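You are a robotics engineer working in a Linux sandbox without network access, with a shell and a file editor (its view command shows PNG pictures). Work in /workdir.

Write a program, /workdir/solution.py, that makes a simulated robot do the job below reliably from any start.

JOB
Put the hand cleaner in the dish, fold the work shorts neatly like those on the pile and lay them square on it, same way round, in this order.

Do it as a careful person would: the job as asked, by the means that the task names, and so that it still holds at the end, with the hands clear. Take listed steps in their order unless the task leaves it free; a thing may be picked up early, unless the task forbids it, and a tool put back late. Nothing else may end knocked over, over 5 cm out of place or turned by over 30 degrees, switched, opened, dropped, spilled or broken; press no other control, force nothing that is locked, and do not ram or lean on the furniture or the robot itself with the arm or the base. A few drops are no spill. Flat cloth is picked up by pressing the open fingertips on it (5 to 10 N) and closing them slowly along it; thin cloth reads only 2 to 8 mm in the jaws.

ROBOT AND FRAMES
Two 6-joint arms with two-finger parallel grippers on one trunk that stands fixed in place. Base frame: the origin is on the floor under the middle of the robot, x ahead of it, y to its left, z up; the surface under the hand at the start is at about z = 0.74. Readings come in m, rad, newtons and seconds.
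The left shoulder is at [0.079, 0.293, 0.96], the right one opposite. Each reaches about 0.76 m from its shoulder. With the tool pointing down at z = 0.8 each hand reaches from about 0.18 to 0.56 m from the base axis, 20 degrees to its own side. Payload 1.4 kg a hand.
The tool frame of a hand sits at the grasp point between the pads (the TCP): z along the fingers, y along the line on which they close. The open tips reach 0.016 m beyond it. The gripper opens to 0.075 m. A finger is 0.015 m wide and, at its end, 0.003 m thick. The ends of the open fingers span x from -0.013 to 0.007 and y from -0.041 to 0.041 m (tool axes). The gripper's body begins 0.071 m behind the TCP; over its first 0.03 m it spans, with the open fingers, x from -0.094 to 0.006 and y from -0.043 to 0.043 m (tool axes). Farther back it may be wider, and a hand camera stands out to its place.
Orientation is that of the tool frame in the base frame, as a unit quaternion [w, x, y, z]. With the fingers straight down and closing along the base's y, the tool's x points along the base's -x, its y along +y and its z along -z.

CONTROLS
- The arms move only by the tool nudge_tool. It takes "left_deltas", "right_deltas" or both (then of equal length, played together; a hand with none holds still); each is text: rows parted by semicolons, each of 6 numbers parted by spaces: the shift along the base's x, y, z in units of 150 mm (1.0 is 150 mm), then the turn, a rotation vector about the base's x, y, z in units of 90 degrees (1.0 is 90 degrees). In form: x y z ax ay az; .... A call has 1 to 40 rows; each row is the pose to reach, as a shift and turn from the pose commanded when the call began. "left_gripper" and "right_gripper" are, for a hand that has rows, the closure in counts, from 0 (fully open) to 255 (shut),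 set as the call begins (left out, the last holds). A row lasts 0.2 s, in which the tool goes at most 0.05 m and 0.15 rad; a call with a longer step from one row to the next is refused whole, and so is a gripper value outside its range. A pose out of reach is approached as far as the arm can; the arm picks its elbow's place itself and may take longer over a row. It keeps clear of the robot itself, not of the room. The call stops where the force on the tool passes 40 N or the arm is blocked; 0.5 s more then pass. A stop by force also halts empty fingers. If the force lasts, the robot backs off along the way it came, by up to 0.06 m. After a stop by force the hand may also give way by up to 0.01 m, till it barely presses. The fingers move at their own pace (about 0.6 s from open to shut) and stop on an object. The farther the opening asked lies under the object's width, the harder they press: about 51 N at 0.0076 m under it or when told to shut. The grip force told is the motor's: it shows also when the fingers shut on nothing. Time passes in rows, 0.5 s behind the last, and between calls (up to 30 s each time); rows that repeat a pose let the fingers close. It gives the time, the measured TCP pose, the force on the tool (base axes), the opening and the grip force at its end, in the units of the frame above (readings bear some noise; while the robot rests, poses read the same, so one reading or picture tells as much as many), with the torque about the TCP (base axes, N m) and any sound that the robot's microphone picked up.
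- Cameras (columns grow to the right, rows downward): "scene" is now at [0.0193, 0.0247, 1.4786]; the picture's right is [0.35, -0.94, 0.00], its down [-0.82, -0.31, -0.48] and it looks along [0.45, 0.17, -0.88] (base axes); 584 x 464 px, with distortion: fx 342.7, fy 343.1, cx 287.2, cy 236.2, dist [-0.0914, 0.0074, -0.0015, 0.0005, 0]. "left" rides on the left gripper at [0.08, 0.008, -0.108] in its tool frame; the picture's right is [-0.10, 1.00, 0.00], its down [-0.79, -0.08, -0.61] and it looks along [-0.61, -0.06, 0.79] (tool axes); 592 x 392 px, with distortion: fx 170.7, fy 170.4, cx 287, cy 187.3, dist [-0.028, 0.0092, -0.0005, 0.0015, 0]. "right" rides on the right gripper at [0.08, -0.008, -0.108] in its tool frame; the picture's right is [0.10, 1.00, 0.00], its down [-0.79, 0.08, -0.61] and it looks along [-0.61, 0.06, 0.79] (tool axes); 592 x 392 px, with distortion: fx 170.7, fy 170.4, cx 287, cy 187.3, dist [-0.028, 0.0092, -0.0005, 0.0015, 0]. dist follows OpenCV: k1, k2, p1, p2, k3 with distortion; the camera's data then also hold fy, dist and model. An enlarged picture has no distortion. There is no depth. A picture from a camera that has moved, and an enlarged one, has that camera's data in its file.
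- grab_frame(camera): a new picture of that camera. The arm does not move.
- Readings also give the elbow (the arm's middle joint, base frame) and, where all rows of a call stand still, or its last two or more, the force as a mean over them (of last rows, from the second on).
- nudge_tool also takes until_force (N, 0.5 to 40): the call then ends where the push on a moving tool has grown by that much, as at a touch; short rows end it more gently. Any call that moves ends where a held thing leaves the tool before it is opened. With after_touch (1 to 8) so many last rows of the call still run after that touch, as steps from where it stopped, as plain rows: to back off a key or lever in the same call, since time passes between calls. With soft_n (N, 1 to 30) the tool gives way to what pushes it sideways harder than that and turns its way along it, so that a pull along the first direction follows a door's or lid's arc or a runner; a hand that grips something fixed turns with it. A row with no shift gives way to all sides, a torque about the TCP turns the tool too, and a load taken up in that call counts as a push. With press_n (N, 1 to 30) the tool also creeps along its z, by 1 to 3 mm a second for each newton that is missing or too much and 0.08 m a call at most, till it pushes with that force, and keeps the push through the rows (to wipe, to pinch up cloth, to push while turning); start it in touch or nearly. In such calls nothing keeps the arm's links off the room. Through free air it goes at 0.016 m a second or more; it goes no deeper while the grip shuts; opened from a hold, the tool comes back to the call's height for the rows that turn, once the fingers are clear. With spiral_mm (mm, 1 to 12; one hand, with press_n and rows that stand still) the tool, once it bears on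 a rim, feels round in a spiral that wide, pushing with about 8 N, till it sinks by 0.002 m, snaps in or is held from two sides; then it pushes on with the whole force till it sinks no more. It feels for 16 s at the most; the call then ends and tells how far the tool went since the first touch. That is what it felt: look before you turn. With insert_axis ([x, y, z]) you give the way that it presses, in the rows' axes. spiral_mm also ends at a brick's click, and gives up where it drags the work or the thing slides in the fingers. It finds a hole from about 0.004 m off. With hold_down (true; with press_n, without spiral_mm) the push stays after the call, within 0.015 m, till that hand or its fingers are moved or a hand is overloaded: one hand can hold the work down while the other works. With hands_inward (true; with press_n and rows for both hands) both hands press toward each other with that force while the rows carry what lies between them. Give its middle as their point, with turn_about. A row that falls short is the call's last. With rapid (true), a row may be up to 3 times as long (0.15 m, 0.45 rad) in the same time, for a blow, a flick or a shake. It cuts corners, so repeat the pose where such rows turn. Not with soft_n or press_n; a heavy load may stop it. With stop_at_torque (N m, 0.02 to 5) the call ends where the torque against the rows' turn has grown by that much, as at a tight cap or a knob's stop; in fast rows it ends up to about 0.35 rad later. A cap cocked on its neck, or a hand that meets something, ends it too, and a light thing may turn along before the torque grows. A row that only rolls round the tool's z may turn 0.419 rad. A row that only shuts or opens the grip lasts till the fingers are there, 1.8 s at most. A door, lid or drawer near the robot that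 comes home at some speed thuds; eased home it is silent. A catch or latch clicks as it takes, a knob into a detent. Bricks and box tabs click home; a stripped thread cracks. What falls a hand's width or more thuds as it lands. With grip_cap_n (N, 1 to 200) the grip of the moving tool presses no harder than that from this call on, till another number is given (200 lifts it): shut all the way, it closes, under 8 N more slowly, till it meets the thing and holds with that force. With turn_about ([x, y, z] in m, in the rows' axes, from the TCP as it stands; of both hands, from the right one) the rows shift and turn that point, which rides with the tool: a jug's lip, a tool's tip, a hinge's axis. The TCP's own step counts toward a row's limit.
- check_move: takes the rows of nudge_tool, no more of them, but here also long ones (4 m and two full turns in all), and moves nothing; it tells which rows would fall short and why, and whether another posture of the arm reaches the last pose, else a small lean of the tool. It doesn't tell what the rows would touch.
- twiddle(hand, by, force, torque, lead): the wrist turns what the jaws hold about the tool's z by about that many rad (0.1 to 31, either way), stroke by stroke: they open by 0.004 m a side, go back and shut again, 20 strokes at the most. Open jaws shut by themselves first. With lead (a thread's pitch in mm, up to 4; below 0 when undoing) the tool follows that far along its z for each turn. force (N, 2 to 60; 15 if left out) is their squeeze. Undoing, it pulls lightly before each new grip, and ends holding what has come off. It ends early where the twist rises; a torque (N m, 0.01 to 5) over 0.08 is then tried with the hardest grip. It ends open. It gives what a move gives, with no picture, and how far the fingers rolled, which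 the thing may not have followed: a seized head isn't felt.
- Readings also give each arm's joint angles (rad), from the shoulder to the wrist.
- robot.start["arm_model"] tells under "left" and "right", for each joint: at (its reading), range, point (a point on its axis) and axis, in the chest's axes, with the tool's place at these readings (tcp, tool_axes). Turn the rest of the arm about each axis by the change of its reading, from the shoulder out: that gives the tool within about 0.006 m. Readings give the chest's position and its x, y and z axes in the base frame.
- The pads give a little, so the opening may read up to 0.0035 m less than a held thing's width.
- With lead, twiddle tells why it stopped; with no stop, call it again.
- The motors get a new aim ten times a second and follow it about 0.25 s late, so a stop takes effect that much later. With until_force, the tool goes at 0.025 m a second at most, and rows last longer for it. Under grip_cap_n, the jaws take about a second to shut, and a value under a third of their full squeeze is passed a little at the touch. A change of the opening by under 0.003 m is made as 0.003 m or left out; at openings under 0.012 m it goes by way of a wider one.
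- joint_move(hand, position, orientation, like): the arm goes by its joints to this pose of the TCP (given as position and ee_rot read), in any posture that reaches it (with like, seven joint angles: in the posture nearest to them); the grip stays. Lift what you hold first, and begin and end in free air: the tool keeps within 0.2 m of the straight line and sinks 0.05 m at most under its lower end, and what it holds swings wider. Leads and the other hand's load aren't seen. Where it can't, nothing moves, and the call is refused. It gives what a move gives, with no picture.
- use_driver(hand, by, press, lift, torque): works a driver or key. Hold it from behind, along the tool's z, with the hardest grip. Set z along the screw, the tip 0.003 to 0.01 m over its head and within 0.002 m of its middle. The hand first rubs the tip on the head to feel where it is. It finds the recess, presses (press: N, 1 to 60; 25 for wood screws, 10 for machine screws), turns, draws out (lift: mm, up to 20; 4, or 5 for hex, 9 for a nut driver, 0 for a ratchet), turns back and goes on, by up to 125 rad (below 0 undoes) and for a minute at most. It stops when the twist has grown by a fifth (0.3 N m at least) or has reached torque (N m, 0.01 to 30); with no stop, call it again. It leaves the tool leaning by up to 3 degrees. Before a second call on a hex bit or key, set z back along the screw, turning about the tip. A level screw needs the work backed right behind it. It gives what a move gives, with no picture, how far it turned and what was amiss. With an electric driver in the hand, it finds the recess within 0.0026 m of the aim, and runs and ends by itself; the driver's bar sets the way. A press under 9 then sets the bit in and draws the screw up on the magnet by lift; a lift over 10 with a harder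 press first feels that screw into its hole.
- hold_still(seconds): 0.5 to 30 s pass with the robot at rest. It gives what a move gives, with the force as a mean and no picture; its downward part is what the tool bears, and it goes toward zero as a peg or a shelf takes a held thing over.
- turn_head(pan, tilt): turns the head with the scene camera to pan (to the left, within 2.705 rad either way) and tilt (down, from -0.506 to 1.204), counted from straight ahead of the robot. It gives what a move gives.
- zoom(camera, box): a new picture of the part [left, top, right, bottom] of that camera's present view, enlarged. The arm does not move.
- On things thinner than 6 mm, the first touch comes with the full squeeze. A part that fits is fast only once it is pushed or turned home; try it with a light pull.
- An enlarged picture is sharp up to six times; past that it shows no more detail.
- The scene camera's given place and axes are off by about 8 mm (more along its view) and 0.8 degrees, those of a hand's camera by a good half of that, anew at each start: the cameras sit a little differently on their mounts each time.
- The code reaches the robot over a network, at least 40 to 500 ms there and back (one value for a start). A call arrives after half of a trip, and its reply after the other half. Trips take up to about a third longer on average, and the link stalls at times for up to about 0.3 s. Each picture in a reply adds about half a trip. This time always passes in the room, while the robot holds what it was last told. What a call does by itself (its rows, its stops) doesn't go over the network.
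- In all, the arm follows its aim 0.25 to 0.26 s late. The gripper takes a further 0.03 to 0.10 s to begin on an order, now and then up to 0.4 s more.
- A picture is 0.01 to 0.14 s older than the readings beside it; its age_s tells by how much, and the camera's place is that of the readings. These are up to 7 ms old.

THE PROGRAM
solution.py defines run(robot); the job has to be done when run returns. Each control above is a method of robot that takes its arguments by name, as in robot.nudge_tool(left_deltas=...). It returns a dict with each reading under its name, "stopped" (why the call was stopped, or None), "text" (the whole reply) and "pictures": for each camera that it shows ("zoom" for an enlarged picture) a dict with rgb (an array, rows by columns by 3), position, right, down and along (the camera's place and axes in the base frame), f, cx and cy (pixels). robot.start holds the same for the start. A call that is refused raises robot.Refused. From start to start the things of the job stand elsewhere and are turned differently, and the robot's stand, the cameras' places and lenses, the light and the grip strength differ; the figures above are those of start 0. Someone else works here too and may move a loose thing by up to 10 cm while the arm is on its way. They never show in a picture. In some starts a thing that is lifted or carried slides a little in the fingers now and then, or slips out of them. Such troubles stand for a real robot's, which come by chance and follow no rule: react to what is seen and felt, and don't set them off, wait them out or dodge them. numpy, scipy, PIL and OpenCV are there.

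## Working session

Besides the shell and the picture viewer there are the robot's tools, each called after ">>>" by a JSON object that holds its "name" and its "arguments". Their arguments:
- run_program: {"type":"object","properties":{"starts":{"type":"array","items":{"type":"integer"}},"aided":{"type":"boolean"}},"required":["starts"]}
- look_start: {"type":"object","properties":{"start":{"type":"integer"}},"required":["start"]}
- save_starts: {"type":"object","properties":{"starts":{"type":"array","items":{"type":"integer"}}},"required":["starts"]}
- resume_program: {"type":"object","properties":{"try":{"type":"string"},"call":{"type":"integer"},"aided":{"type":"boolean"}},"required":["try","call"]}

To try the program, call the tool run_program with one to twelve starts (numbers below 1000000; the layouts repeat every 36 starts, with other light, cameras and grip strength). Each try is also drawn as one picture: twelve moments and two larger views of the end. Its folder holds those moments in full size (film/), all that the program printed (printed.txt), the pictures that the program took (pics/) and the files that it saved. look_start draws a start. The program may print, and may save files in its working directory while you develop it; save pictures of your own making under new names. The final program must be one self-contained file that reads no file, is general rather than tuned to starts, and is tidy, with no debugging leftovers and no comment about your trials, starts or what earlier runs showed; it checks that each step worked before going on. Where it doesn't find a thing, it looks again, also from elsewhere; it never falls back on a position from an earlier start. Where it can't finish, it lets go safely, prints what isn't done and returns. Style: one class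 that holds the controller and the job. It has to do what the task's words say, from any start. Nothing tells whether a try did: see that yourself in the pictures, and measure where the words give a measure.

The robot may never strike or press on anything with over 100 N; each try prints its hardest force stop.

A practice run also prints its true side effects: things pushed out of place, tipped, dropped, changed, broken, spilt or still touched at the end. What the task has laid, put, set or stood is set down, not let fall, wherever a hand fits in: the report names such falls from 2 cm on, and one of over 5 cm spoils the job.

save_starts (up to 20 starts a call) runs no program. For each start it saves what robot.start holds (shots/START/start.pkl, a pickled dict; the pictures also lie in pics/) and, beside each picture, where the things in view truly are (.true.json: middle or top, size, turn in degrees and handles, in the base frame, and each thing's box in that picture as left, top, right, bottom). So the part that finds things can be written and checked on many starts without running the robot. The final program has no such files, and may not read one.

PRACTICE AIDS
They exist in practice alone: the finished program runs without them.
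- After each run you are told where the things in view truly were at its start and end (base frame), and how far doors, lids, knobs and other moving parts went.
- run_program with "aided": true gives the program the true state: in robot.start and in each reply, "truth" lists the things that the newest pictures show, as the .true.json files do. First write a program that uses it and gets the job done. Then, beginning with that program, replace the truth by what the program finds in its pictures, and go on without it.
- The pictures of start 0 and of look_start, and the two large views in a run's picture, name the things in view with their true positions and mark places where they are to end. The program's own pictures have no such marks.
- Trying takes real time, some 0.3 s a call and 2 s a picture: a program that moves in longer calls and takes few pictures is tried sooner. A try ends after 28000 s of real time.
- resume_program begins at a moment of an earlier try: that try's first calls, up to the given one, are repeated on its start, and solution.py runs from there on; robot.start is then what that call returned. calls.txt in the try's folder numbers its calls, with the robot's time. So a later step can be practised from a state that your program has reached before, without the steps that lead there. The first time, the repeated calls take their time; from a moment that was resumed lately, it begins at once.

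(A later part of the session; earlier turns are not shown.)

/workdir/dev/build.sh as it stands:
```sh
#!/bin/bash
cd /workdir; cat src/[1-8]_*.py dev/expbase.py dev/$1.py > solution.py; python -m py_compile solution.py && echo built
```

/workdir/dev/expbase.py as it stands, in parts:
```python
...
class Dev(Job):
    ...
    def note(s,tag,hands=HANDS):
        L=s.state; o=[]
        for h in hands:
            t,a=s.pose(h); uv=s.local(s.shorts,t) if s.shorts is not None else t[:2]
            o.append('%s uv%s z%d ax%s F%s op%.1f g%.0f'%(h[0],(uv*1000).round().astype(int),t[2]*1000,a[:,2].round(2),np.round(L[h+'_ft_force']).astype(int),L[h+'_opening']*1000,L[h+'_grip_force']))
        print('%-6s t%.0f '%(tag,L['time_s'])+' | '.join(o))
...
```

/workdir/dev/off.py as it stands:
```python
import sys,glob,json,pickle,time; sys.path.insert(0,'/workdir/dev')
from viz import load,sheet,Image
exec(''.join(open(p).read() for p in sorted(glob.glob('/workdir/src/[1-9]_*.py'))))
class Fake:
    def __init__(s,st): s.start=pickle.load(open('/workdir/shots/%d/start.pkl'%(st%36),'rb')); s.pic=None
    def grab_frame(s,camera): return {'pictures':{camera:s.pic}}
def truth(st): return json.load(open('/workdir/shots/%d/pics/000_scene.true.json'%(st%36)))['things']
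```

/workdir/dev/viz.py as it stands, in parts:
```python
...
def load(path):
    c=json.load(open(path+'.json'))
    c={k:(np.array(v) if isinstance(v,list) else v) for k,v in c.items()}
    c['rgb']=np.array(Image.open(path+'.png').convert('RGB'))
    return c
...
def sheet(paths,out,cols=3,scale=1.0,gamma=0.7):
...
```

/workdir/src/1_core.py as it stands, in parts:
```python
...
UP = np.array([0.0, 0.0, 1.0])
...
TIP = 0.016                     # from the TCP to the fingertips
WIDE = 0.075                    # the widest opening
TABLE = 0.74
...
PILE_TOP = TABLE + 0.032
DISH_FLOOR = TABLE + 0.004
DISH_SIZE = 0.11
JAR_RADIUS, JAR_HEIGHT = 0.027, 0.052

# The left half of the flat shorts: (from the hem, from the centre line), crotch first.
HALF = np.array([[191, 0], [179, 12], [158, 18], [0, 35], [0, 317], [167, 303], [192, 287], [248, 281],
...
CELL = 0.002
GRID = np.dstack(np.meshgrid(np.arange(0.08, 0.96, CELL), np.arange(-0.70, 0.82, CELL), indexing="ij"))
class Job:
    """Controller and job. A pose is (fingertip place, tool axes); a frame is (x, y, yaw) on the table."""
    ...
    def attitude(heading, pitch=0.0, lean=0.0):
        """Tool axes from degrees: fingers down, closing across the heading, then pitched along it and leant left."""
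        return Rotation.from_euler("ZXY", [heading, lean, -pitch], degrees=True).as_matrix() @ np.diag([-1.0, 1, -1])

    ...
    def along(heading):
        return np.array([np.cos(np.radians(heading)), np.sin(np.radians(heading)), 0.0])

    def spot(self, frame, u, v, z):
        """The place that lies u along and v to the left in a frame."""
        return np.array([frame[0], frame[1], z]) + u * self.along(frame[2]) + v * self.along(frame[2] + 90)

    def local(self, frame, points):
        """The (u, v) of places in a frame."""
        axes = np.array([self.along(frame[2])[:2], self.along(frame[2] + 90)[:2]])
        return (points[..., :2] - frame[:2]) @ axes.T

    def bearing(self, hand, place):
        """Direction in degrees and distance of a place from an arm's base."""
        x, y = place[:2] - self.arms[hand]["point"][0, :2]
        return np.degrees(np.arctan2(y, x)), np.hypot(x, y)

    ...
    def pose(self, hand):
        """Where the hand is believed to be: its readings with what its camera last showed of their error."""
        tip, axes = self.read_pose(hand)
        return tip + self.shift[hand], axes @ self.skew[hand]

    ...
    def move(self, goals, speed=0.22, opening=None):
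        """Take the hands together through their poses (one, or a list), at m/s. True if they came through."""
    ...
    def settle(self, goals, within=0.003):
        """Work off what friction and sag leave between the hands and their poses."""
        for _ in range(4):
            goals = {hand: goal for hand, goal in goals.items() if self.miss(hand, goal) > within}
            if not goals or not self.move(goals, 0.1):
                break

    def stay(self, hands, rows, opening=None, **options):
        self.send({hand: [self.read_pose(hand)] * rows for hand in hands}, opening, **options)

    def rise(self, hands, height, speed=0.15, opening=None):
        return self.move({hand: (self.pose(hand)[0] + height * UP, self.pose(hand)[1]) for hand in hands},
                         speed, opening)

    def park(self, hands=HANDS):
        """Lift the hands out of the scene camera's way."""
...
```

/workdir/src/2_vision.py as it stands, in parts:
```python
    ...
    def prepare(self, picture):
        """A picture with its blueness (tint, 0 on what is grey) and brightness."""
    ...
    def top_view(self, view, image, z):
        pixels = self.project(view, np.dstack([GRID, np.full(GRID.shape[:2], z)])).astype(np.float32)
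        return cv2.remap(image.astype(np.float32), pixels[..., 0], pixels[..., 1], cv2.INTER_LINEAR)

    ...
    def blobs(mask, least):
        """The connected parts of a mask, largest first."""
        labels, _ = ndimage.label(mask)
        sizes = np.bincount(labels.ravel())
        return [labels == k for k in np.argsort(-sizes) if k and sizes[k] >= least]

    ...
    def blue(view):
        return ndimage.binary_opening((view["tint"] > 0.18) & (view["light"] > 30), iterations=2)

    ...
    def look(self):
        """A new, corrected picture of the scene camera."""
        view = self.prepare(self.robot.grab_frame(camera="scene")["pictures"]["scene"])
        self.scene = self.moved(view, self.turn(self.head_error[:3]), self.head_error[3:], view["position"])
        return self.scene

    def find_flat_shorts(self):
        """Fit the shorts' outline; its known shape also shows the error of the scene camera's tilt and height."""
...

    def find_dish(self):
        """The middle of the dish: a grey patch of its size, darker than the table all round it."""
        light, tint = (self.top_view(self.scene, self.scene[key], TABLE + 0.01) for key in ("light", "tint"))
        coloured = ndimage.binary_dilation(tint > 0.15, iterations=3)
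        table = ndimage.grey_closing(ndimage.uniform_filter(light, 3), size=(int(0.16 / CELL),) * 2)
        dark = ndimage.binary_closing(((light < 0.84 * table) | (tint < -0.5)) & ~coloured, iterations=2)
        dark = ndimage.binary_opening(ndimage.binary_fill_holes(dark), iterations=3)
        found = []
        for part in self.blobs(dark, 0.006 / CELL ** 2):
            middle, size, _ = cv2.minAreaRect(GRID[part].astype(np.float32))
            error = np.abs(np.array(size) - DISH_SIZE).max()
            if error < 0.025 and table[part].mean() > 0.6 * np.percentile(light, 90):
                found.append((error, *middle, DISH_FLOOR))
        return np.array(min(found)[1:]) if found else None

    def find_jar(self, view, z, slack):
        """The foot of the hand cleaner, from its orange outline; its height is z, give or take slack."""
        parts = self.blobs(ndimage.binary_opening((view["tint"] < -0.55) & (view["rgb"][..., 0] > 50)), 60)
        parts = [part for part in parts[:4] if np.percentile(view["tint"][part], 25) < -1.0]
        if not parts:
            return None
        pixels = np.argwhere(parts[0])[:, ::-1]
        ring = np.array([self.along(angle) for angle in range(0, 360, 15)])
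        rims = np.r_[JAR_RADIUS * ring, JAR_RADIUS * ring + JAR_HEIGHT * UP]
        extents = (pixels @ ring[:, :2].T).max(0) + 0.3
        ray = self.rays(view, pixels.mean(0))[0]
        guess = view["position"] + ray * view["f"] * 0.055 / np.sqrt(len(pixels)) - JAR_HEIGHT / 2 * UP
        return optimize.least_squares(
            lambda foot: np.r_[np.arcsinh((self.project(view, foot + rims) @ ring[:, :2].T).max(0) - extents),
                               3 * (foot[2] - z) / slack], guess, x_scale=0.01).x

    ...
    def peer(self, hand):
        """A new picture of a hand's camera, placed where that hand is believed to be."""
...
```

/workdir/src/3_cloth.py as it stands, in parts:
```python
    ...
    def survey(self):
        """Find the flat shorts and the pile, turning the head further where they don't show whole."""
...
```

```bash
cd /workdir/dev; python - <<'E'
from off import *
rows=[]
for st in range(36):
    r=Fake(st); j=Job(r); T=truth(st)
    jar=[t for t in T if t['name']=='hand cleaner']; dt=[t for t in T if t['name']=='dish']
    pl=[t for t in T if t['name'].startswith('folded')]
    s='%2d '%st
    if jar: s+='jar %s b%4.0f d%.2f '%((jar[0]['centre'][:2],)+j.bearing('right',np.array(jar[0]['centre'])))
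    if dt: p=np.array(dt[0].get('top',dt[0].get('centre'))); s+='dish b%4.0f d%.2f '%j.bearing('right',p)
    if pl:
        pl=max(pl,key=lambda t:t['centre'][2]); f=np.r_[pl['centre'][:2],pl['yaw']+90]
        s+='pile %s Lreach near %.2f far %.2f Rnear x%.2f y%.2f'%(f.round(2), j.bearing('left',j.spot(f,-0.11,0.12,0))[1], j.bearing('left',j.spot(f,0.2,0.12,0))[1], *j.spot(f,-0.11,-0.1,0)[:2])
    print(s)
E
```

```text
 0 jar [0.409, -0.25] b   8 d0.35 dish b  14 d0.62 pile [ 0.42 -0.29  4.  ] Lreach near 0.54 far 0.71 Rnear x0.31 y-0.40
 1 jar [0.359, -0.243] b  11 d0.30 dish b  17 d0.69 pile [ 0.36 -0.29  0.  ] Lreach near 0.51 far 0.69 Rnear x0.25 y-0.39
 2 jar [0.371, -0.301] b  -0 d0.31 dish b  12 d0.67 pile [ 0.38 -0.34  2.  ] Lreach near 0.57 far 0.73 Rnear x0.27 y-0.45
 3 jar [0.367, -0.229] b  13 d0.32 dish b   7 d0.64 pile [ 0.37 -0.27  4.  ] Lreach near 0.50 far 0.67 Rnear x0.27 y-0.38
 4 jar [0.424, -0.208] b  14 d0.38 dish b  15 d0.66 pile [ 0.43 -0.25  1.  ] Lreach near 0.50 far 0.71 Rnear x0.32 y-0.35
 5 jar [0.306, -0.27] b   7 d0.25 dish b  14 d0.52 pile [ 0.31 -0.31  1.  ] Lreach near 0.51 far 0.66 Rnear x0.20 y-0.42
 6 jar [0.358, -0.275] b   5 d0.30 dish b  12 d0.66 pile [ 0.36 -0.32  0.  ] Lreach near 0.53 far 0.71 Rnear x0.25 y-0.42
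 7 jar [0.321, -0.297] b   1 d0.26 dish b   5 d0.57 pile [ 0.32 -0.34 -3.  ] Lreach near 0.54 far 0.71 Rnear x0.21 y-0.44
 8 jar [0.371, -0.239] b  11 d0.32 dish b  20 d0.61 pile [ 0.38 -0.28  1.  ] Lreach near 0.51 far 0.69 Rnear x0.27 y-0.38
 9 jar [0.378, -0.232] b  12 d0.33 dish b  21 d0.68 pile [ 0.38 -0.28 -3.  ] Lreach near 0.50 far 0.70 Rnear x0.26 y-0.37
10 jar [0.42, -0.219] b  13 d0.37 dish b  18 d0.66 pile [ 0.42 -0.26  1.  ] Lreach near 0.51 far 0.71 Rnear x0.31 y-0.36
11 jar [0.426, -0.227] b  11 d0.37 dish b  17 d0.67 pile [ 0.43 -0.27  2.  ] Lreach near 0.52 far 0.72 Rnear x0.32 y-0.37
12 jar [0.377, -0.214] b  15 d0.33 dish b  10 d0.63 pile [ 0.38 -0.26  3.  ] Lreach near 0.49 far 0.67 Rnear x0.28 y-0.36
13 jar [0.322, -0.238] b  13 d0.27 dish b  24 d0.58 pile [ 0.32 -0.28 -1.  ] Lreach near 0.49 far 0.66 Rnear x0.21 y-0.38
14 jar [0.362, -0.232] b  13 d0.31 dish b  11 d0.55 pile [ 0.37 -0.28  4.  ] Lreach near 0.50 far 0.67 Rnear x0.27 y-0.38
15 jar [0.321, -0.339] b  -8 d0.26 dish b   5 d0.54 pile [ 0.32 -0.38 -1.  ] Lreach near 0.58 far 0.73 Rnear x0.21 y-0.48
16 jar [0.409, -0.234] b  11 d0.36 dish b  16 d0.60 pile [ 0.41 -0.28  3.  ] Lreach near 0.52 far 0.71 Rnear x0.31 y-0.38
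17 jar [0.374, -0.354] b -10 d0.32 dish b   7 d0.57 pile [ 0.38 -0.4   0.  ] Lreach near 0.61 far 0.78 Rnear x0.27 y-0.50
18 jar [0.375, -0.236] b  11 d0.32 dish b  11 d0.58 pile [ 0.38 -0.28 -1.  ] Lreach near 0.50 far 0.70 Rnear x0.27 y-0.38
19 jar [0.376, -0.229] b  13 d0.32 dish b  10 d0.67 pile [ 0.38 -0.27  3.  ] Lreach near 0.50 far 0.68 Rnear x0.28 y-0.38
20 jar [0.306, -0.284] b   4 d0.25 dish b  17 d0.58 pile [ 0.31 -0.33  2.  ] Lreach near 0.53 far 0.67 Rnear x0.20 y-0.43
21 jar [0.312, -0.282] b   4 d0.25 dish b  17 d0.51 pile [ 0.32 -0.33  3.  ] Lreach near 0.53 far 0.67 Rnear x0.21 y-0.43
22 jar [0.323, -0.266] b   7 d0.27 dish b  13 d0.62 pile [ 0.32 -0.31 -2.  ] Lreach near 0.51 far 0.68 Rnear x0.21 y-0.41
23 jar [0.368, -0.318] b  -3 d0.31 dish b   5 d0.65 pile [ 0.37 -0.36  2.  ] Lreach near 0.58 far 0.74 Rnear x0.27 y-0.46
24 jar [0.425, -0.244] b   9 d0.37 dish b   5 d0.63 pile [ 0.43 -0.29  3.  ] Lreach near 0.54 far 0.73 Rnear x0.33 y-0.39
25 jar [0.41, -0.282] b   3 d0.35 dish b  14 d0.68 pile [ 0.42 -0.33  4.  ] Lreach near 0.57 far 0.74 Rnear x0.31 y-0.43
26 jar [0.372, -0.281] b   3 d0.31 dish b   7 d0.56 pile [ 0.37 -0.32 -1.  ] Lreach near 0.54 far 0.72 Rnear x0.26 y-0.42
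27 jar [0.375, -0.247] b  10 d0.32 dish b   9 d0.67 pile [ 0.38 -0.29  1.  ] Lreach near 0.52 far 0.70 Rnear x0.27 y-0.39
28 jar [0.365, -0.35] b  -9 d0.31 dish b  -5 d0.57 pile [ 0.37 -0.39  1.  ] Lreach near 0.61 far 0.76 Rnear x0.26 y-0.50
29 jar [0.314, -0.305] b  -1 d0.25 dish b   8 d0.61 pile [ 0.32 -0.35  6.  ] Lreach near 0.56 far 0.68 Rnear x0.22 y-0.46
30 jar [0.328, -0.231] b  14 d0.28 dish b  15 d0.54 pile [ 0.33 -0.28  3.  ] Lreach near 0.49 far 0.64 Rnear x0.23 y-0.38
31 jar [0.326, -0.234] b  14 d0.27 dish b  23 d0.61 pile [ 0.33 -0.28 -4.  ] Lreach near 0.48 far 0.67 Rnear x0.21 y-0.37
32 jar [0.308, -0.231] b  16 d0.26 dish b  25 d0.54 pile [ 0.31 -0.28  1.  ] Lreach near 0.48 far 0.64 Rnear x0.20 y-0.38
33 jar [0.365, -0.256] b   8 d0.31 dish b  16 d0.60 pile [ 0.37 -0.3   1.  ] Lreach near 0.52 far 0.70 Rnear x0.26 y-0.40
34 jar [0.321, -0.247] b  12 d0.27 dish b  13 d0.60 pile [ 0.32 -0.29  0.  ] Lreach near 0.50 far 0.66 Rnear x0.21 y-0.39
35 jar [0.429, -0.266] b   5 d0.37 dish b   9 d0.71 pile [ 0.43 -0.31 -2.  ] Lreach near 0.55 far 0.76 Rnear x0.32 y-0.41
```

```bash
cd /workdir; python - <<'E'
import re
s=open('src/2_vision.py').read()
a=s.index('    def find_dish(self):'); b=s.index('    def find_jar(')
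s=s[:a]+'''    def find_dish(self, view):
        """The middle of the dish: a grey, sharp-edged patch of its size on the bright table."""
        light = np.log(view["light"] + 10)
        sharp = np.hypot(*np.gradient(light)) > 0.045
        sharp &= ~ndimage.binary_dilation(self.blue(view), iterations=3)
        sharp |= view["tint"] < -0.55
        light, sharp = (self.top_view(view, image, DISH_RIM - 0.008) for image in (view["light"], sharp))
        patches = ndimage.binary_fill_holes(ndimage.binary_closing(sharp > 0.5, iterations=4))
        found = []
        for part in self.blobs(ndimage.binary_opening(patches, iterations=5), 0.006 / CELL ** 2):
            middle, size, _ = cv2.minAreaRect(GRID[part].astype(np.float32))
            error = np.abs(np.array(size) - DISH_SIZE).max()
            around = light[ndimage.binary_dilation(part, iterations=10) & ~part]
            if error < 0.025 and np.median(around) > 0.6 * np.percentile(light, 90):
                found.append((error, *middle, DISH_FLOOR))
        self.dish_report = found
        return np.array(min(found)[1:]) if found else None

'''+s[b:]
open('src/2_vision.py','w').write(s)
s=open('src/1_core.py').read()
s=s.replace("DISH_FLOOR = TABLE + 0.004\n","DISH_FLOOR, DISH_RIM = TABLE + 0.004, TABLE + 0.02\n").replace("JAR_RADIUS, JAR_HEIGHT = 0.027, 0.052\n","JAR_RADIUS, JAR_HEIGHT = 0.027, 0.052\nJAR_GRIP = 0.036                # the height above its foot at which the hand cleaner is held\n")
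open('src/1_core.py','w').write(s)
E
cat > dev/t4.py <<'E'
from off import *
n=0
for p in sorted(glob.glob('/workdir/runs/017*'))+sorted(glob.glob('/workdir/runs/02[01]*')):
    st=int(p.split('start')[1]); r=Fake(st); j=Job(r); ps=sorted(glob.glob(p+'/pics/*scene.png')); r.pic=load(ps[-1 if '017' in p else 1][:-4]); T=truth(st)
    j.look(); ok=j.find_flat_shorts(); t0=time.time(); dish=j.find_dish(j.scene)
    if not ok: print(st,'no shorts'); continue
    C=np.array([t for t in T if 'neck' in t][0]['own_corners'])[:,:2]; h=(C[0]+C[1])/2; w=(C[2]+C[3])/2; tf=np.r_[h,np.degrees(np.arctan2(*(w-h)[::-1]))]
    tr=lambda p:j.spot(tf,*j.local(j.shorts,np.array(p)),0)[:2]
    dt=[t for t in T if t['name']=='dish']; q=dt[0].get('top',dt[0].get('centre'))
    print(st,None if dish is None else ((tr(dish)-q[:2])*1000).round(),np.round(j.dish_report,3).tolist(),'%.2f'%(time.time()-t0))
E
cd dev; python t4.py
```

```text
0 None [] 0.07
13 None [] 0.07
15 [-3. -3.] [[0.024, 0.594, -0.269, 0.744]] 0.07
17 None [] 0.08
20 [ 1. -4.] [[0.018, 0.612, -0.137, 0.744]] 0.07
25 None [] 0.06
28 None [] 0.07
31 None [] 0.07
34 None [] 0.07
35 None [] 0.08
5 [-6. -3.] [[0.022, 0.574, -0.168, 0.744]] 0.07
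7 None [] 0.07
0 None [] 0.07
2 None [] 0.07
3 None [] 0.07
5 [-4. -4.] [[0.024, 0.575, -0.169, 0.744]] 0.07
6 None [] 0.08
8 None [] 0.08
17 None [] 0.08
25 None [] 0.07
31 None [] 0.08
34 None [] 0.08
4 None [] 0.08
7 None [] 0.07
```

```bash
cd /workdir; cat > src/4_jar.py <<'E'

    # ------------------------------------------------------------ hand cleaner

    def take_jar(self, foot, pitch):
        """Grip the hand cleaner, led by the hand's camera. Gives its foot from the fingertips, in tool axes."""
        for gap in (0.06, 0.035, 0.0):
            bearing, distance = self.bearing("right", foot)
            axes = self.attitude(bearing - np.interp(distance, [0.24, 0.38], [55, 0]), pitch)
            goal = {"right": (foot + (JAR_GRIP + 0.8 * gap) * UP + (TIP - 0.003 - gap) * axes[:, 2], axes)}
            self.move(goal, 0.2 if gap > 0.05 else 0.08, WIDE)
            self.settle(goal, 0.003 + 0.1 * gap)
            self.note("jar%d" % (gap * 1000), ["right"])
            foot = self.find_jar(self.peer("right"), foot[2], 0.03)
            print("   foot", foot)
        self.stay(["right"], 3, 0.0)
        return foot
E
cat > dev/e3.py <<'E'
def tr(s,name):
    t=[t for t in s.robot.last.get('truth',[]) if t['name']==name]
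    return t[0] if t else None
class Spy:
    def __init__(s,r): s.r=r; s.start=r.start; s.Refused=r.Refused; s.last=r.start; s.log=[]
    def __getattr__(s,k):
        f=getattr(s.r,k)
        def g(**kw):
            o=f(**kw)
            if k=='grab_frame':
                s.last=o; s.log.append(o); _pk.dump(s.log,open('log.pkl','wb'))
            return o
        return g
def run(robot):
    robot=Spy(robot); s=Dev(robot)
    print(s.survey()); d=tr(s,'dish'); dish=np.array(d.get('top',d.get('centre'))); dish[2]=DISH_FLOOR
    foot=s.find_jar(s.scene,PILE_TOP,1e-4); print(foot,tr(s,'hand cleaner')['centre'])
    b,dist=s.bearing('right',dish); pitch=np.interp(dist,[0.52,0.6,0.70],[25,33,52])
    s.move({'right':(np.array([0.38,-0.31,1.02]),s.attitude(0,30))})
    s.take_jar(foot,pitch); s.note('grip',['right'])
    s.rise(['right'],0.02,0.08)
    tip,axes=s.pose('right'); f=s.find_jar(s.peer('right'),tip[2]-0.03,0.03); off=axes.T@(f-tip); print('off',off.round(4),tr(s,'hand cleaner'))
    axes=s.attitude(b,pitch)
    for back,h in ((0.05,0.045),(0,0.065),(0,0.045),(0,0.028),(0,-0.003)):
        g={'right':(dish+h*UP-back*s.along(b)-axes@off,axes)}
        s.move(g,0.15 if back else 0.06); s.settle(g); s.note('h%d'%(h*1000),['right'])
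        v=s.peer('right'); tip,ax=s.pose('right'); t=tr(s,'hand cleaner'); print('   believed',(tip+ax@off).round(3),'true',np.array(t['centre'])-0.026*UP,t['tilt'])
    s.stay(['right'],3,0.07); tip,axes=s.pose('right')
    s.move({'right':(tip-0.05*axes[:,2]+0.05*UP,axes)},0.1); s.peer('right'); s.park(); s.look()
E
dev/build.sh e3
```

```text
built
```

>>> {"name": "run_program", "arguments": {"starts": [5,35,28,31,7,1], "aided": true}}

```text
start 5: the program ran to its end; ended at 37 s after 39 calls; force stops 0; side effects: none; picture: runs/026_start5/film.png
truly, at the start (base frame, m): hand cleaner middle [0.306, -0.27, 0.798], turned -90.0 degrees; dish top [0.568, -0.177, 0.744], turned -89.0 degrees; blue work shorts middle [0.46, 0.252, 0.743], its own corners (two of the hem, then the upper outer ends) [[0.182, 0.534, 0.747], [0.267, -0.095, 0.746], [0.726, 0.088, 0.747], [0.673, 0.477, 0.751]], the middle of its top edge [0.7, 0.284, 0.742], 100% lying open; folded blue shorts middle [0.31, -0.314, 0.764], turned -89.0 degrees; folded blue shorts middle [0.29, -0.317, 0.748], turned -92.0 degrees; dish middle [0.568, -0.177, 0.75], turned -89.0 degrees
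truly, at the end (base frame, m): hand cleaner middle [0.568, -0.179, 0.77], turned -32.0 degrees; dish top [0.568, -0.177, 0.744], turned -89.0 degrees; blue work shorts middle [0.46, 0.252, 0.743], its own corners (two of the hem, then the upper outer ends) [[0.182, 0.534, 0.747], [0.267, -0.095, 0.746], [0.726, 0.088, 0.747], [0.673, 0.477, 0.751]], the middle of its top edge [0.7, 0.284, 0.742], 100% lying open; folded blue shorts middle [0.31, -0.314, 0.764], turned -89.0 degrees
True
[ 0.31751694 -0.26409764  0.77199975] [0.306, -0.27, 0.798]
jar60  t8 r uv[   1 -481] z895 ax[ 0.32 -0.24 -0.92] F[ 4 -1  2] op75.0 g0
   foot [ 0.30903979 -0.26699446  0.76202764]
jar35  t9 r uv[   1 -489] z846 ax[ 0.31 -0.29 -0.91] F[0 3 3] op75.0 g0
   foot [ 0.30846097 -0.27053063  0.76363383]
jar0   t11 r uv[  10 -510] z787 ax[ 0.31 -0.31 -0.9 ] F[-1  0  3] op75.0 g0
   foot [ 0.30758555 -0.27126954  0.76830675]
grip   t12 r uv[   9 -511] z786 ax[ 0.31 -0.31 -0.9 ] F[0 2 2] op52.2 g50
off [0.0149 0.0014 0.012 ] {'name': 'hand cleaner', 'centre': [0.298, -0.272, 0.81], 'size': [0.055, 0.055, 0.052], 'yaw': -90.0, 'tilt': 2, 'foot_top_z': [0.783, 0.837]}
h45    t17 r uv[ 235 -454] z805 ax[ 0.41  0.1  -0.91] F[1 0 0] op52.2 g51
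   believed [ 0.52  -0.189  0.788] true [ 0.518 -0.192  0.79 ] 3
h65    t20 r uv[ 284 -450] z825 ax[ 0.41  0.1  -0.9 ] F[-5 -2 -1] op51.9 g51
   believed [ 0.568 -0.178  0.808] true [ 0.566 -0.18   0.81 ] 3
h45    t23 r uv[ 285 -449] z806 ax[ 0.42  0.1  -0.9 ] F[-7 -1 -1] op51.9 g52
   believed [ 0.569 -0.176  0.79 ] true [ 0.567 -0.179  0.791] 3
h28    t25 r uv[ 283 -450] z787 ax[ 0.41  0.1  -0.91] F[3 0 0] op51.9 g51
   believed [ 0.567 -0.177  0.77 ] true [ 0.564 -0.18   0.771] 3
h-3    t30 r uv[ 286 -450] z760 ax[ 0.42  0.1  -0.9 ] F[2 1 4] op51.9 g51
   believed [ 0.57  -0.177  0.743] true [ 0.568 -0.179  0.745] 2

start 35: the program ran to its end; ended at 49 s after 36 calls; force stops 0; side effects: none; picture: runs/026_start35/film.png
truly, at the start (base frame, m): hand cleaner middle [0.429, -0.266, 0.798], turned -93.0 degrees; dish top [0.758, -0.185, 0.744], turned -57.0 degrees; blue work shorts middle [0.518, 0.24, 0.743], its own corners (two of the hem, then the upper outer ends) [[0.264, 0.544, 0.746], [0.297, -0.089, 0.746], [0.77, 0.054, 0.747], [0.749, 0.446, 0.751]], the middle of its top edge [0.76, 0.252, 0.742], 100% lying open; folded blue shorts middle [0.431, -0.309, 0.764], turned -92.0 degrees; folded blue shorts middle [0.411, -0.308, 0.748], turned -94.0 degrees
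truly, at the end (base frame, m): hand cleaner middle [0.714, -0.217, 0.777], turned -87.0 degrees; dish top [0.728, -0.199, 0.744], turned -74.0 degrees; blue work shorts middle [0.518, 0.24, 0.743], its own corners (two of the hem, then the upper outer ends) [[0.264, 0.544, 0.746], [0.297, -0.089, 0.746], [0.77, 0.054, 0.747], [0.749, 0.446, 0.751]], the middle of its top edge [0.76, 0.252, 0.742], 100% lying open; folded blue shorts middle [0.429, -0.31, 0.764], turned -91.0 degrees
True
[ 0.43876562 -0.27898989  0.77199969] [0.429, -0.266, 0.798]
jar60  t10 r uv[  85 -499] z882 ax[ 0.78  0.05 -0.63] F[1 0 2] op75.1 g0
   foot [ 0.44954533 -0.26065915  0.76366268]
jar35  t13 r uv[ 121 -485] z842 ax[ 0.79  0.08 -0.61] F[-3 -1  1] op75.1 g0
   foot [ 0.44292426 -0.25970484  0.7699633 ]
jar0   t15 r uv[ 140 -482] z798 ax[ 0.79  0.09 -0.61] F[-4 -1  2] op75.1 g0
   foot [ 0.46692271 -0.24512506  0.76538521]
grip   t18 r uv[ 141 -482] z799 ax[ 0.78  0.09 -0.61] F[-2  0  3] op51.7 g59
off [0.0189 0.0148 0.0287] {'name': 'hand cleaner', 'centre': [0.422, -0.263, 0.807], 'size': [0.055, 0.055, 0.052], 'yaw': -93.0, 'tilt': 2, 'foot_top_z': [0.78, 0.834]}
h45    t24 r uv[ 390 -443] z821 ax[ 0.78  0.13 -0.62] F[-1 -1 -2] op51.7 g59
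   believed [ 0.709 -0.193  0.789] true [ 0.675 -0.218  0.792] 1
h65    t26 r uv[ 439 -436] z840 ax[ 0.78  0.13 -0.62] F[-15  -2  -1] op51.7 g59
   believed [ 0.759 -0.184  0.808] true [ 0.725 -0.21   0.811] 0
h45    t29 r uv[ 439 -436] z820 ax[ 0.78  0.13 -0.62] F[-2  0  0] op51.7 g58
   believed [ 0.758 -0.184  0.788] true [ 0.724 -0.21   0.791] 1
h28    t32 r uv[ 438 -437] z804 ax[ 0.77  0.13 -0.62] F[-17  -4   0] op51.7 g59
   believed [ 0.758 -0.185  0.772] true [ 0.724 -0.21   0.775] 1
h-3    t39 r uv[ 449 -436] z789 ax[ 0.81  0.14 -0.58] F[5 1 9] op51.7 g59
   believed [ 0.771 -0.183  0.757] true [ 0.736 -0.207  0.761] 2

start 28: the program ran to its end; ended at 35 s after 34 calls; force stops 0; side effects: none; picture: runs/026_start28/film.png
truly, at the start (base frame, m): hand cleaner middle [0.365, -0.35, 0.798], turned -90.0 degrees; blue work shorts middle [0.468, 0.14, 0.743], its own corners (two of the hem, then the upper outer ends) [[0.214, 0.444, 0.746], [0.247, -0.189, 0.746], [0.72, -0.046, 0.747], [0.699, 0.347, 0.751]], the middle of its top edge [0.71, 0.152, 0.742], 100% lying open; folded blue shorts middle [0.369, -0.394, 0.764], turned -89.0 degrees; folded blue shorts middle [0.349, -0.397, 0.748], turned -91.0 degrees; dish middle [0.629, -0.354, 0.75], turned -67.0 degrees
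truly, at the end (base frame, m): hand cleaner middle [0.627, -0.356, 0.77], turned -60.0 degrees; dish top [0.629, -0.354, 0.744], turned -67.0 degrees; blue work shorts middle [0.468, 0.14, 0.743], its own corners (two of the hem, then the upper outer ends) [[0.214, 0.444, 0.746], [0.247, -0.189, 0.746], [0.72, -0.046, 0.747], [0.699, 0.347, 0.751]], the middle of its top edge [0.71, 0.152, 0.742], 100% lying open; folded blue shorts middle [0.369, -0.394, 0.764], turned -89.0 degrees
True
[ 0.36254065 -0.35438378  0.77199981] [0.365, -0.35, 0.798]
jar60  t9 r uv[  93 -467] z894 ax[ 0.39 -0.29 -0.88] F[ 2 -1  2] op74.9 g0
   foot [ 0.37312873 -0.35330094  0.76815519]
jar35  t10 r uv[ 113 -481] z851 ax[ 0.41 -0.29 -0.86] F[0 2 3] op74.9 g0
   foot [ 0.37151245 -0.35270512  0.7689265 ]
jar0   t12 r uv[ 127 -490] z793 ax[ 0.42 -0.29 -0.86] F[0 2 2] op74.9 g0
   foot [ 0.36974737 -0.35147454  0.77188912]
grip   t14 r uv[ 127 -490] z792 ax[ 0.41 -0.28 -0.86] F[0 1 2] op52.3 g52
off [0.0184 0.0014 0.0132] {'name': 'hand cleaner', 'centre': [0.356, -0.346, 0.806], 'size': [0.055, 0.055, 0.052], 'yaw': -89.0, 'tilt': 2, 'foot_top_z': [0.779, 0.833]}
h45    t18 r uv[ 338 -497] z809 ax[ 0.5  -0.04 -0.87] F[-4  0  0] op52.3 g52
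   believed [ 0.58  -0.348  0.789] true [ 0.576 -0.349  0.788] 1
h65    t20 r uv[ 386 -506] z829 ax[ 0.5  -0.04 -0.86] F[-16   2  -1] op52.3 g52
   believed [ 0.629 -0.354  0.809] true [ 0.625 -0.355  0.808] 1
h45    t22 r uv[ 386 -506] z807 ax[ 0.5  -0.04 -0.87] F[7 0 1] op52.3 g53
   believed [ 0.629 -0.354  0.787] true [ 0.625 -0.355  0.785] 1
h28    t23 r uv[ 387 -507] z794 ax[ 0.51 -0.05 -0.86] F[3 0 1] op52.3 g52
   believed [ 0.63  -0.355  0.774] true [ 0.626 -0.356  0.772] 0
h-3    t28 r uv[ 388 -507] z765 ax[ 0.51 -0.05 -0.86] F[3 0 7] op52.3 g52
   believed [ 0.631 -0.355  0.745] true [ 0.627 -0.356  0.744] 0

start 31: the program ran to its end; ended at 32 s after 32 calls; force stops 0; side effects: none; picture: runs/026_start31/film.png
truly, at the start (base frame, m): hand cleaner middle [0.326, -0.234, 0.798], turned -95.0 degrees; dish top [0.62, -0.064, 0.744], turned -123.0 degrees; blue work shorts middle [0.421, 0.344, 0.743], its own corners (two of the hem, then the upper outer ends) [[0.154, 0.637, 0.746], [0.214, 0.006, 0.746], [0.68, 0.169, 0.747], [0.643, 0.56, 0.751]], the middle of its top edge [0.662, 0.367, 0.742], 100% lying open; folded blue shorts middle [0.326, -0.278, 0.764], turned -94.0 degrees; folded blue shorts middle [0.306, -0.274, 0.748], turned -96.0 degrees; dish middle [0.62, -0.064, 0.75], turned -123.0 degrees
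truly, at the end (base frame, m): hand cleaner middle [0.593, -0.079, 0.777], turned -42.0 degrees; blue work shorts middle [0.421, 0.344, 0.743], its own corners (two of the hem, then the upper outer ends) [[0.154, 0.637, 0.746], [0.214, 0.006, 0.746], [0.68, 0.169, 0.747], [0.643, 0.56, 0.751]], the middle of its top edge [0.662, 0.367, 0.742], 100% lying open
True
[ 0.34436825 -0.23154929  0.77199975] [0.326, -0.234, 0.798]
jar60  t8 r uv[  66 -556] z888 ax[ 0.51 -0.18 -0.84] F[ 2 -2  3] op75.0 g0
   foot [ 0.33664131 -0.25092858  0.75322499]
jar35  t10 r uv[  71 -579] z836 ax[ 0.49 -0.27 -0.83] F[1 3 4] op75.0 g0
   foot [ 0.33958374 -0.24527617  0.7515027 ]
jar0   t11 r uv[  93 -589] z777 ax[ 0.51 -0.26 -0.82] F[1 4 1] op75.0 g0
   foot [ 0.35231983 -0.24354559  0.75449111]
grip   t13 r uv[  93 -590] z777 ax[ 0.51 -0.26 -0.82] F[0 0 2] op50.8 g60
off [0.0068 0.0116 0.0269] {'name': 'hand cleaner', 'centre': [0.316, -0.238, 0.809], 'size': [0.055, 0.055, 0.052], 'yaw': -95.0, 'tilt': 2, 'foot_top_z': [0.781, 0.836]}
h45    t18 r uv[ 329 -462] z814 ax[ 0.52  0.23 -0.82] F[3 1 0] op50.8 g60
   believed [ 0.574 -0.083  0.789] true [ 0.546 -0.104  0.808] 3
h65    t20 r uv[ 378 -447] z834 ax[ 0.52  0.22 -0.83] F[-9 -3 -1] op50.8 g60
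   believed [ 0.621 -0.063  0.809] true [ 0.591 -0.083  0.828] 4
h45    t22 r uv[ 377 -448] z812 ax[ 0.52  0.21 -0.83] F[-2  0  1] op50.8 g59
   believed [ 0.619 -0.065  0.786] true [ 0.59  -0.083  0.806] 4
h28    t23 r uv[ 378 -448] z798 ax[ 0.52  0.22 -0.83] F[1 1 1] op50.8 g60
   believed [ 0.62  -0.064  0.772] true [ 0.591 -0.082  0.792] 4
h-3    t25 r uv[ 377 -447] z767 ax[ 0.52  0.22 -0.82] F[ 6  2 -1] op50.8 g60
   believed [ 0.62  -0.063  0.742] true [ 0.591 -0.082  0.761] 4

start 7: the program ran to its end; ended at 34 s after 32 calls; force stops 0; side effects: none; picture: runs/026_start7/film.png
truly, at the start (base frame, m): hand cleaner middle [0.321, -0.297, 0.798], turned -94.0 degrees; dish top [0.625, -0.252, 0.744], turned -127.0 degrees; blue work shorts middle [0.418, 0.19, 0.743], its own corners (two of the hem, then the upper outer ends) [[0.164, 0.494, 0.746], [0.197, -0.139, 0.746], [0.67, 0.004, 0.747], [0.649, 0.397, 0.751]], the middle of its top edge [0.66, 0.202, 0.742], 100% lying open; folded blue shorts middle [0.322, -0.341, 0.764], turned -93.0 degrees; folded blue shorts middle [0.302, -0.339, 0.748], turned -95.0 degrees; dish middle [0.625, -0.252, 0.75], turned -127.0 degrees
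truly, at the end (base frame, m): hand cleaner middle [0.623, -0.254, 0.77], turned -45.0 degrees; dish top [0.625, -0.252, 0.744], turned -127.0 degrees; blue work shorts middle [0.418, 0.19, 0.743], its own corners (two of the hem, then the upper outer ends) [[0.164, 0.494, 0.746], [0.197, -0.139, 0.746], [0.67, 0.004, 0.747], [0.649, 0.397, 0.751]], the middle of its top edge [0.66, 0.202, 0.742], 100% lying open
True
[ 0.33773074 -0.29846414  0.7719998 ] [0.321, -0.297, 0.798]
jar60  t8 r uv[  99 -463] z895 ax[ 0.38 -0.29 -0.88] F[-1 -1  2] op74.9 g0
   foot [ 0.31470789 -0.30666766  0.7563814 ]
jar35  t10 r uv[  88 -482] z836 ax[ 0.32 -0.38 -0.87] F[-1  0  3] op74.9 g0
   foot [ 0.32035217 -0.30905478  0.75688353]
jar0   t13 r uv[ 101 -499] z779 ax[ 0.32 -0.37 -0.87] F[-1  0  1] op74.9 g0
   foot [ 0.32412042 -0.30292369  0.76121999]
grip   t15 r uv[ 103 -499] z779 ax[ 0.33 -0.37 -0.87] F[ 1  0 -1] op52.8 g58
off [ 0.0161 -0.0008  0.0124] {'name': 'hand cleaner', 'centre': [0.31, -0.303, 0.815], 'size': [0.055, 0.055, 0.052], 'yaw': -95.0, 'tilt': 1, 'foot_top_z': [0.788, 0.842]}
h45    t20 r uv[ 365 -455] z807 ax[ 0.49  0.05 -0.87] F[ 0  0 -1] op52.8 g58
   believed [ 0.575 -0.254  0.789] true [ 0.569 -0.251  0.803] 5
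h65    t22 r uv[ 416 -455] z826 ax[ 0.5   0.05 -0.87] F[-15   0  -2] op52.8 g58
   believed [ 0.626 -0.251  0.808] true [ 0.618 -0.248  0.822] 5
h45    t24 r uv[ 415 -457] z807 ax[ 0.49  0.04 -0.87] F[8 1 1] op52.8 g57
   believed [ 0.625 -0.253  0.789] true [ 0.618 -0.25   0.802] 5
h28    t25 r uv[ 415 -456] z793 ax[ 0.5   0.04 -0.87] F[-6 -2  2] op52.8 g57
   believed [ 0.626 -0.252  0.775] true [ 0.618 -0.25   0.788] 6
h-3    t27 r uv[ 415 -458] z758 ax[ 0.5   0.04 -0.87] F[3 1 1] op52.8 g58
   believed [ 0.626 -0.254  0.74 ] true [ 0.619 -0.25   0.754] 6

start 1: the program ran to its end; ended at 44 s after 35 calls; force stops 6, the hardest at 40 N; side effects: none; picture: runs/026_start1/film.png
truly, at the start (base frame, m): hand cleaner middle [0.359, -0.243, 0.798], turned -92.0 degrees; dish top [0.721, -0.102, 0.744], turned -60.0 degrees; blue work shorts middle [0.468, 0.29, 0.743], its own corners (two of the hem, then the upper outer ends) [[0.214, 0.594, 0.746], [0.247, -0.039, 0.746], [0.72, 0.104, 0.747], [0.699, 0.497, 0.751]], the middle of its top edge [0.71, 0.302, 0.742], 100% lying open; folded blue shorts middle [0.362, -0.287, 0.764], turned -90.0 degrees; folded blue shorts middle [0.342, -0.288, 0.748], turned -93.0 degrees
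truly, at the end (base frame, m): hand cleaner middle [0.708, -0.119, 0.777], turned -57.0 degrees; dish top [0.721, -0.102, 0.744], turned -60.0 degrees; blue work shorts middle [0.468, 0.29, 0.743], its own corners (two of the hem, then the upper outer ends) [[0.214, 0.594, 0.746], [0.247, -0.039, 0.746], [0.72, 0.104, 0.747], [0.699, 0.497, 0.751]], the middle of its top edge [0.71, 0.302, 0.742], 100% lying open; folded blue shorts middle [0.362, -0.287, 0.764], turned -90.0 degrees
oot [ 0.37963974 -0.23553403  0.78363983]
jar35  t11 r uv[ 101 -521] z863 ax[ 0.76 -0.14 -0.63] F[0 1 3] op75.0 g0
   foot [ 0.37726924 -0.23869032  0.78583193]
jar0   t14 r uv[ 126 -533] z812 ax[ 0.75 -0.15 -0.64] F[ 0  2 -1] op75.0 g0
   foot [ 0.37360229 -0.23766674  0.78192516]
grip   t16 r uv[ 127 -534] z812 ax[ 0.75 -0.16 -0.64] F[-2  0  0] op50.4 g52
off [0.0318 0.0092 0.0111] {'name': 'hand cleaner', 'centre': [0.356, -0.24, 0.812], 'size': [0.055, 0.055, 0.052], 'yaw': -91.0, 'tilt': 1, 'foot_top_z': [0.785, 0.839]}
h45    t22 r uv[ 433 -433] z822 ax[ 0.73  0.22 -0.64] F[-12  -3  -1] op50.4 g52
   believed [ 0.674 -0.116  0.791] true [ 0.655 -0.134  0.78 ] 3
   ! right hand out of reach, approached as far as the arm can: row 5 (row 5: the arm is stretched; short by 0.005 m and 0.0 rad)
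   ! right hand out of reach, approached as far as the arm can: row 1 (row 1: the arm is stretched; short by 0.007 m and 0.017 rad)
   ! stopped in row 2 (right hand): the force on the tool passed its limit at 40 N (the readings are from after the stop); the commanded pose is now the measured one
h65    t26 r uv[ 482 -423] z837 ax[ 0.75  0.22 -0.62] F[-8 -2 -4] op50.4 g51
   believed [ 0.723 -0.103  0.805] true [ 0.676 -0.129  0.763] 4
   ! stopped in row 2 (right hand): the force on the tool passed its limit at 40 N (the readings are from after the stop); the commanded pose is now the measured one
   ! stopped in row 2 (right hand): the force on the tool passed its limit at 40 N (the readings are from after the stop); the commanded pose is now the measured one
h45    t29 r uv[ 464 -425] z797 ax[ 0.69  0.21 -0.69] F[-1 -2 -1] op50.4 g51
   believed [ 0.702 -0.107  0.767] true [ 0.676 -0.129  0.761] 4
   ! stopped in row 2 (right hand): the force on the tool passed its limit at 40 N (the readings are from after the stop); the commanded pose is now the measured one
   ! stopped in row 1 (right hand): the force on the tool passed its limit at 40 N (the readings are from after the stop); the commanded pose is now the measured one
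h28    t32 r uv[ 479 -424] z804 ax[ 0.74  0.22 -0.64] F[5 0 0] op50.4 g52
   believed [ 0.719 -0.104  0.773] true [ 0.686 -0.127  0.761] 2
   ! stopped in row 2 (right hand): the force on the tool passed its limit at 40 N (the readings are from after the stop); the commanded pose is now the measured one
h-3    t35 r uv[ 505 -418] z809 ax[ 0.81  0.24 -0.53] F[12  4 -3] op50.4 g52
   believed [ 0.749 -0.096  0.777] true [ 0.705 -0.121  0.756] 12
```

```bash
cd /workdir/dev; cat > t5.py <<'E'
from off import *
ims=[]
for st in (35,31,1,7):
    L=pickle.load(open('/workdir/runs/026_start%d/log.pkl'%st,'rb')); j=Job(Fake(st))
    for k in (1,2,3,4):
        v=j.prepare(L[k]['pictures']['right']); im=v['rgb'].copy()
        im=(255*(im/255.)**0.6).astype(np.uint8)
        m=ndimage.binary_opening((v["tint"] < -0.55) & (v["rgb"][..., 0] > 50))
        e=m&~ndimage.binary_erosion(m); im[e]=(0,255,0)
        ims.append(cv2.resize(im[60:250,210:370],None,fx=2,fy=2,interpolation=cv2.INTER_NEAREST)[:300] if k==1 else cv2.resize(im[100:250,210:370],None,fx=2,fy=2,interpolation=cv2.INTER_NEAREST))
        if k==4: print(st,v['rgb'][150:225:6,295].tolist())
sheet(ims,'/workdir/pics/a.png',4,1.0,1.0)
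E
python t5.py
```

```text
35 [[66, 37, 17], [94, 48, 13], [75, 40, 17], [75, 40, 17], [101, 51, 14], [109, 57, 17], [103, 50, 10], [87, 40, 9], [111, 54, 9], [108, 52, 7], [92, 65, 49], [146, 138, 119], [152, 144, 125]]
31 [[60, 31, 14], [75, 43, 21], [81, 41, 16], [87, 45, 16], [96, 52, 20], [98, 51, 21], [90, 46, 18], [88, 44, 20], [93, 49, 20], [95, 50, 21], [57, 33, 14], [68, 60, 53], [75, 72, 64]]
1 [[97, 50, 14], [46, 22, 7], [63, 30, 8], [101, 48, 11], [101, 49, 13], [97, 48, 14], [100, 48, 11], [104, 51, 10], [102, 49, 12], [92, 74, 57], [96, 89, 79], [96, 88, 77], [79, 72, 63]]
7 [[154, 73, 19], [163, 77, 19], [171, 82, 20], [179, 87, 22], [181, 88, 23], [182, 88, 26], [172, 83, 28], [178, 88, 32], [180, 88, 31], [119, 57, 15], [87, 40, 6], [64, 31, 10], [26, 18, 14]]
```

View /workdir/pics/a.png

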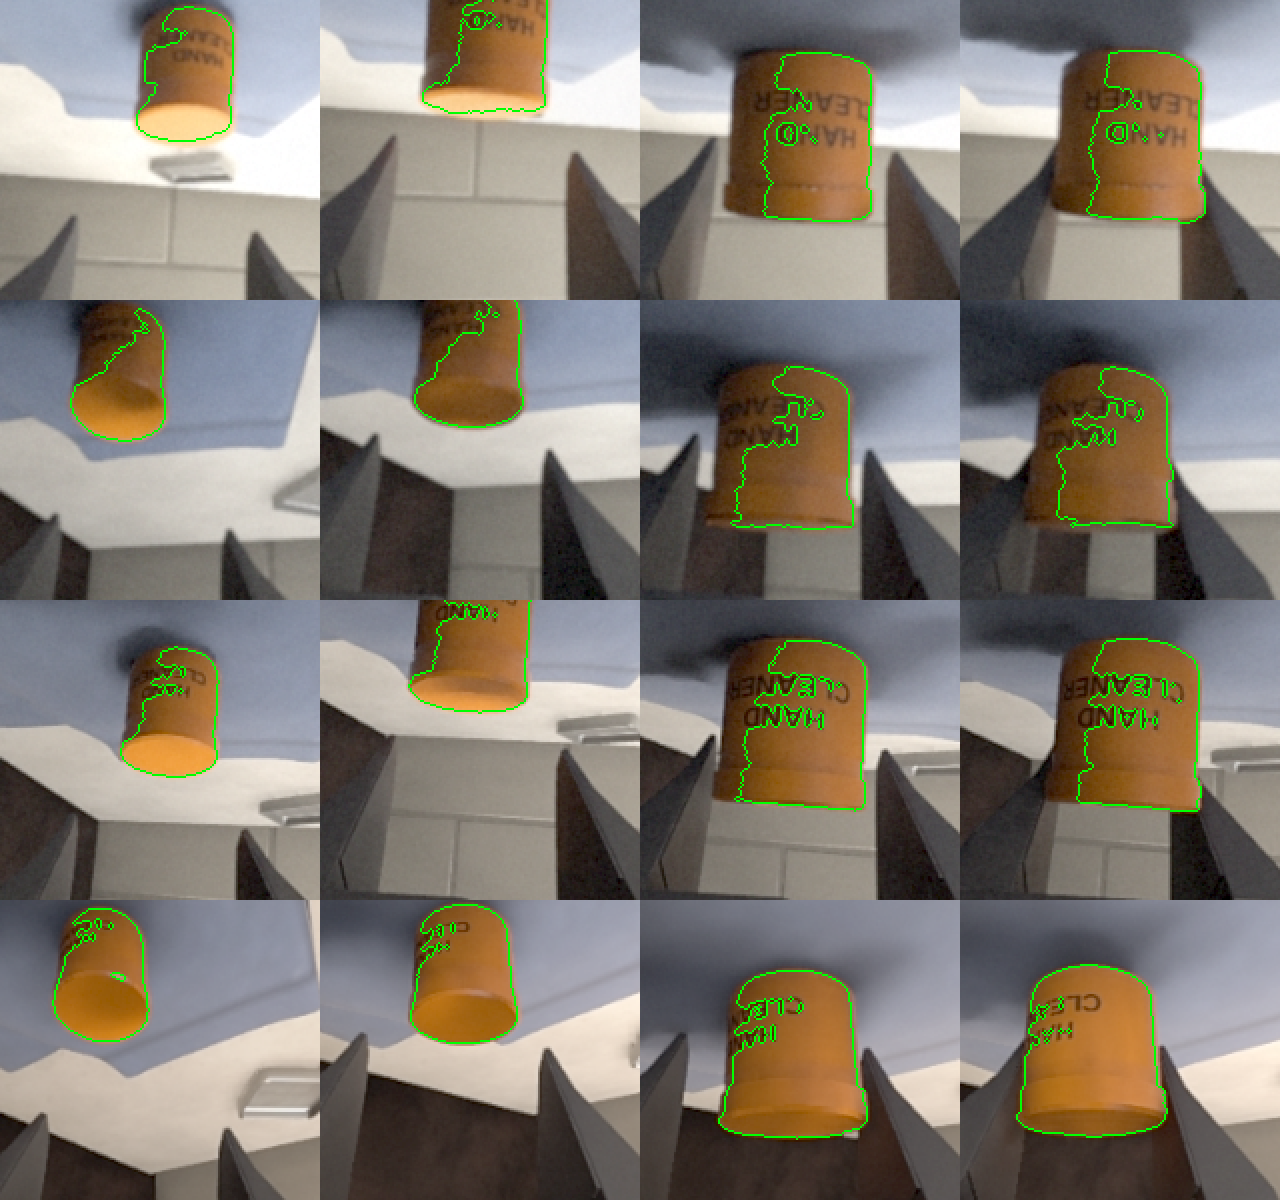

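```bash
cd /workdir; python - <<'E'
s=open('src/2_vision.py').read()
s=s.replace('''(view["tint"] < -0.55) & (view["rgb"][..., 0] > 50)), 60)''','''view["tint"] < -0.55), 60)''')
s=s.replace('''rims = np.r_[JAR_RADIUS * ring, JAR_RADIUS * ring + JAR_HEIGHT * UP]''','''rims = np.r_[JAR_RADIUS * ring, (JAR_RADIUS + 0.001) * ring + JAR_HEIGHT * UP]''')
open('src/2_vision.py','w').write(s)
s=open('src/1_core.py').read()
s=s.replace("JAR_RADIUS, JAR_HEIGHT = 0.027, 0.052","JAR_RADIUS, JAR_HEIGHT = 0.0265, 0.052")
open('src/1_core.py','w').write(s)
E
cd dev; cat > t5.py <<'E'
from off import *
ims=[]
for st in (35,31,1,7,5,28):
    L=pickle.load(open('/workdir/runs/026_start%d/log.pkl'%st,'rb')); r=Fake(st); j=Job(r); s=''
    print(st)
    for k in range(1,10):
        j.state=L[k]; r.pic=L[k]['pictures']['right']; v=j.peer('right'); tip,ax=j.pose('right')
        t=[t for t in L[k]['truth'] if t['name']=='hand cleaner'][0]; tf=np.array(t['centre'])-0.026*UP
        f=j.find_jar(v,tf[2],0.05)
        print('  ',k,'err',((f-tf)*1000).round(),'in tool',(ax.T@(f-tip)*1000).round(1),'true in tool',(ax.T@(tf-tip)*1000).round(),t['tilt'], (j.mount['right']*1000).round(1) if k==1 else '')
        if k in(4,5,6,7):
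            im=(255*(v['rgb']/255.)**0.7).astype(np.uint8)
            m=ndimage.binary_opening((v["tint"] < -0.55))
            e=m&~ndimage.binary_erosion(m); im[e]=(0,255,0)
            ims.append(im[:230,130:450])
sheet(ims,'/workdir/pics/a.png',4,1.0,1.0)
E
python t5.py
```

```text
35Traceback (most recent call last):
  File "/workdir/dev/t5.py", line 7, in <module>
    j.state=L[k]; r.pic=L[k]['pictures']['right']; v=j.peer('right'); tip,ax=j.pose('right')
                                                     ~~~~~~^^^^^^^^^
  File "<string>", line 433, in peer
  File "<string>", line 146, in opening
KeyError: 'right_opening'
```

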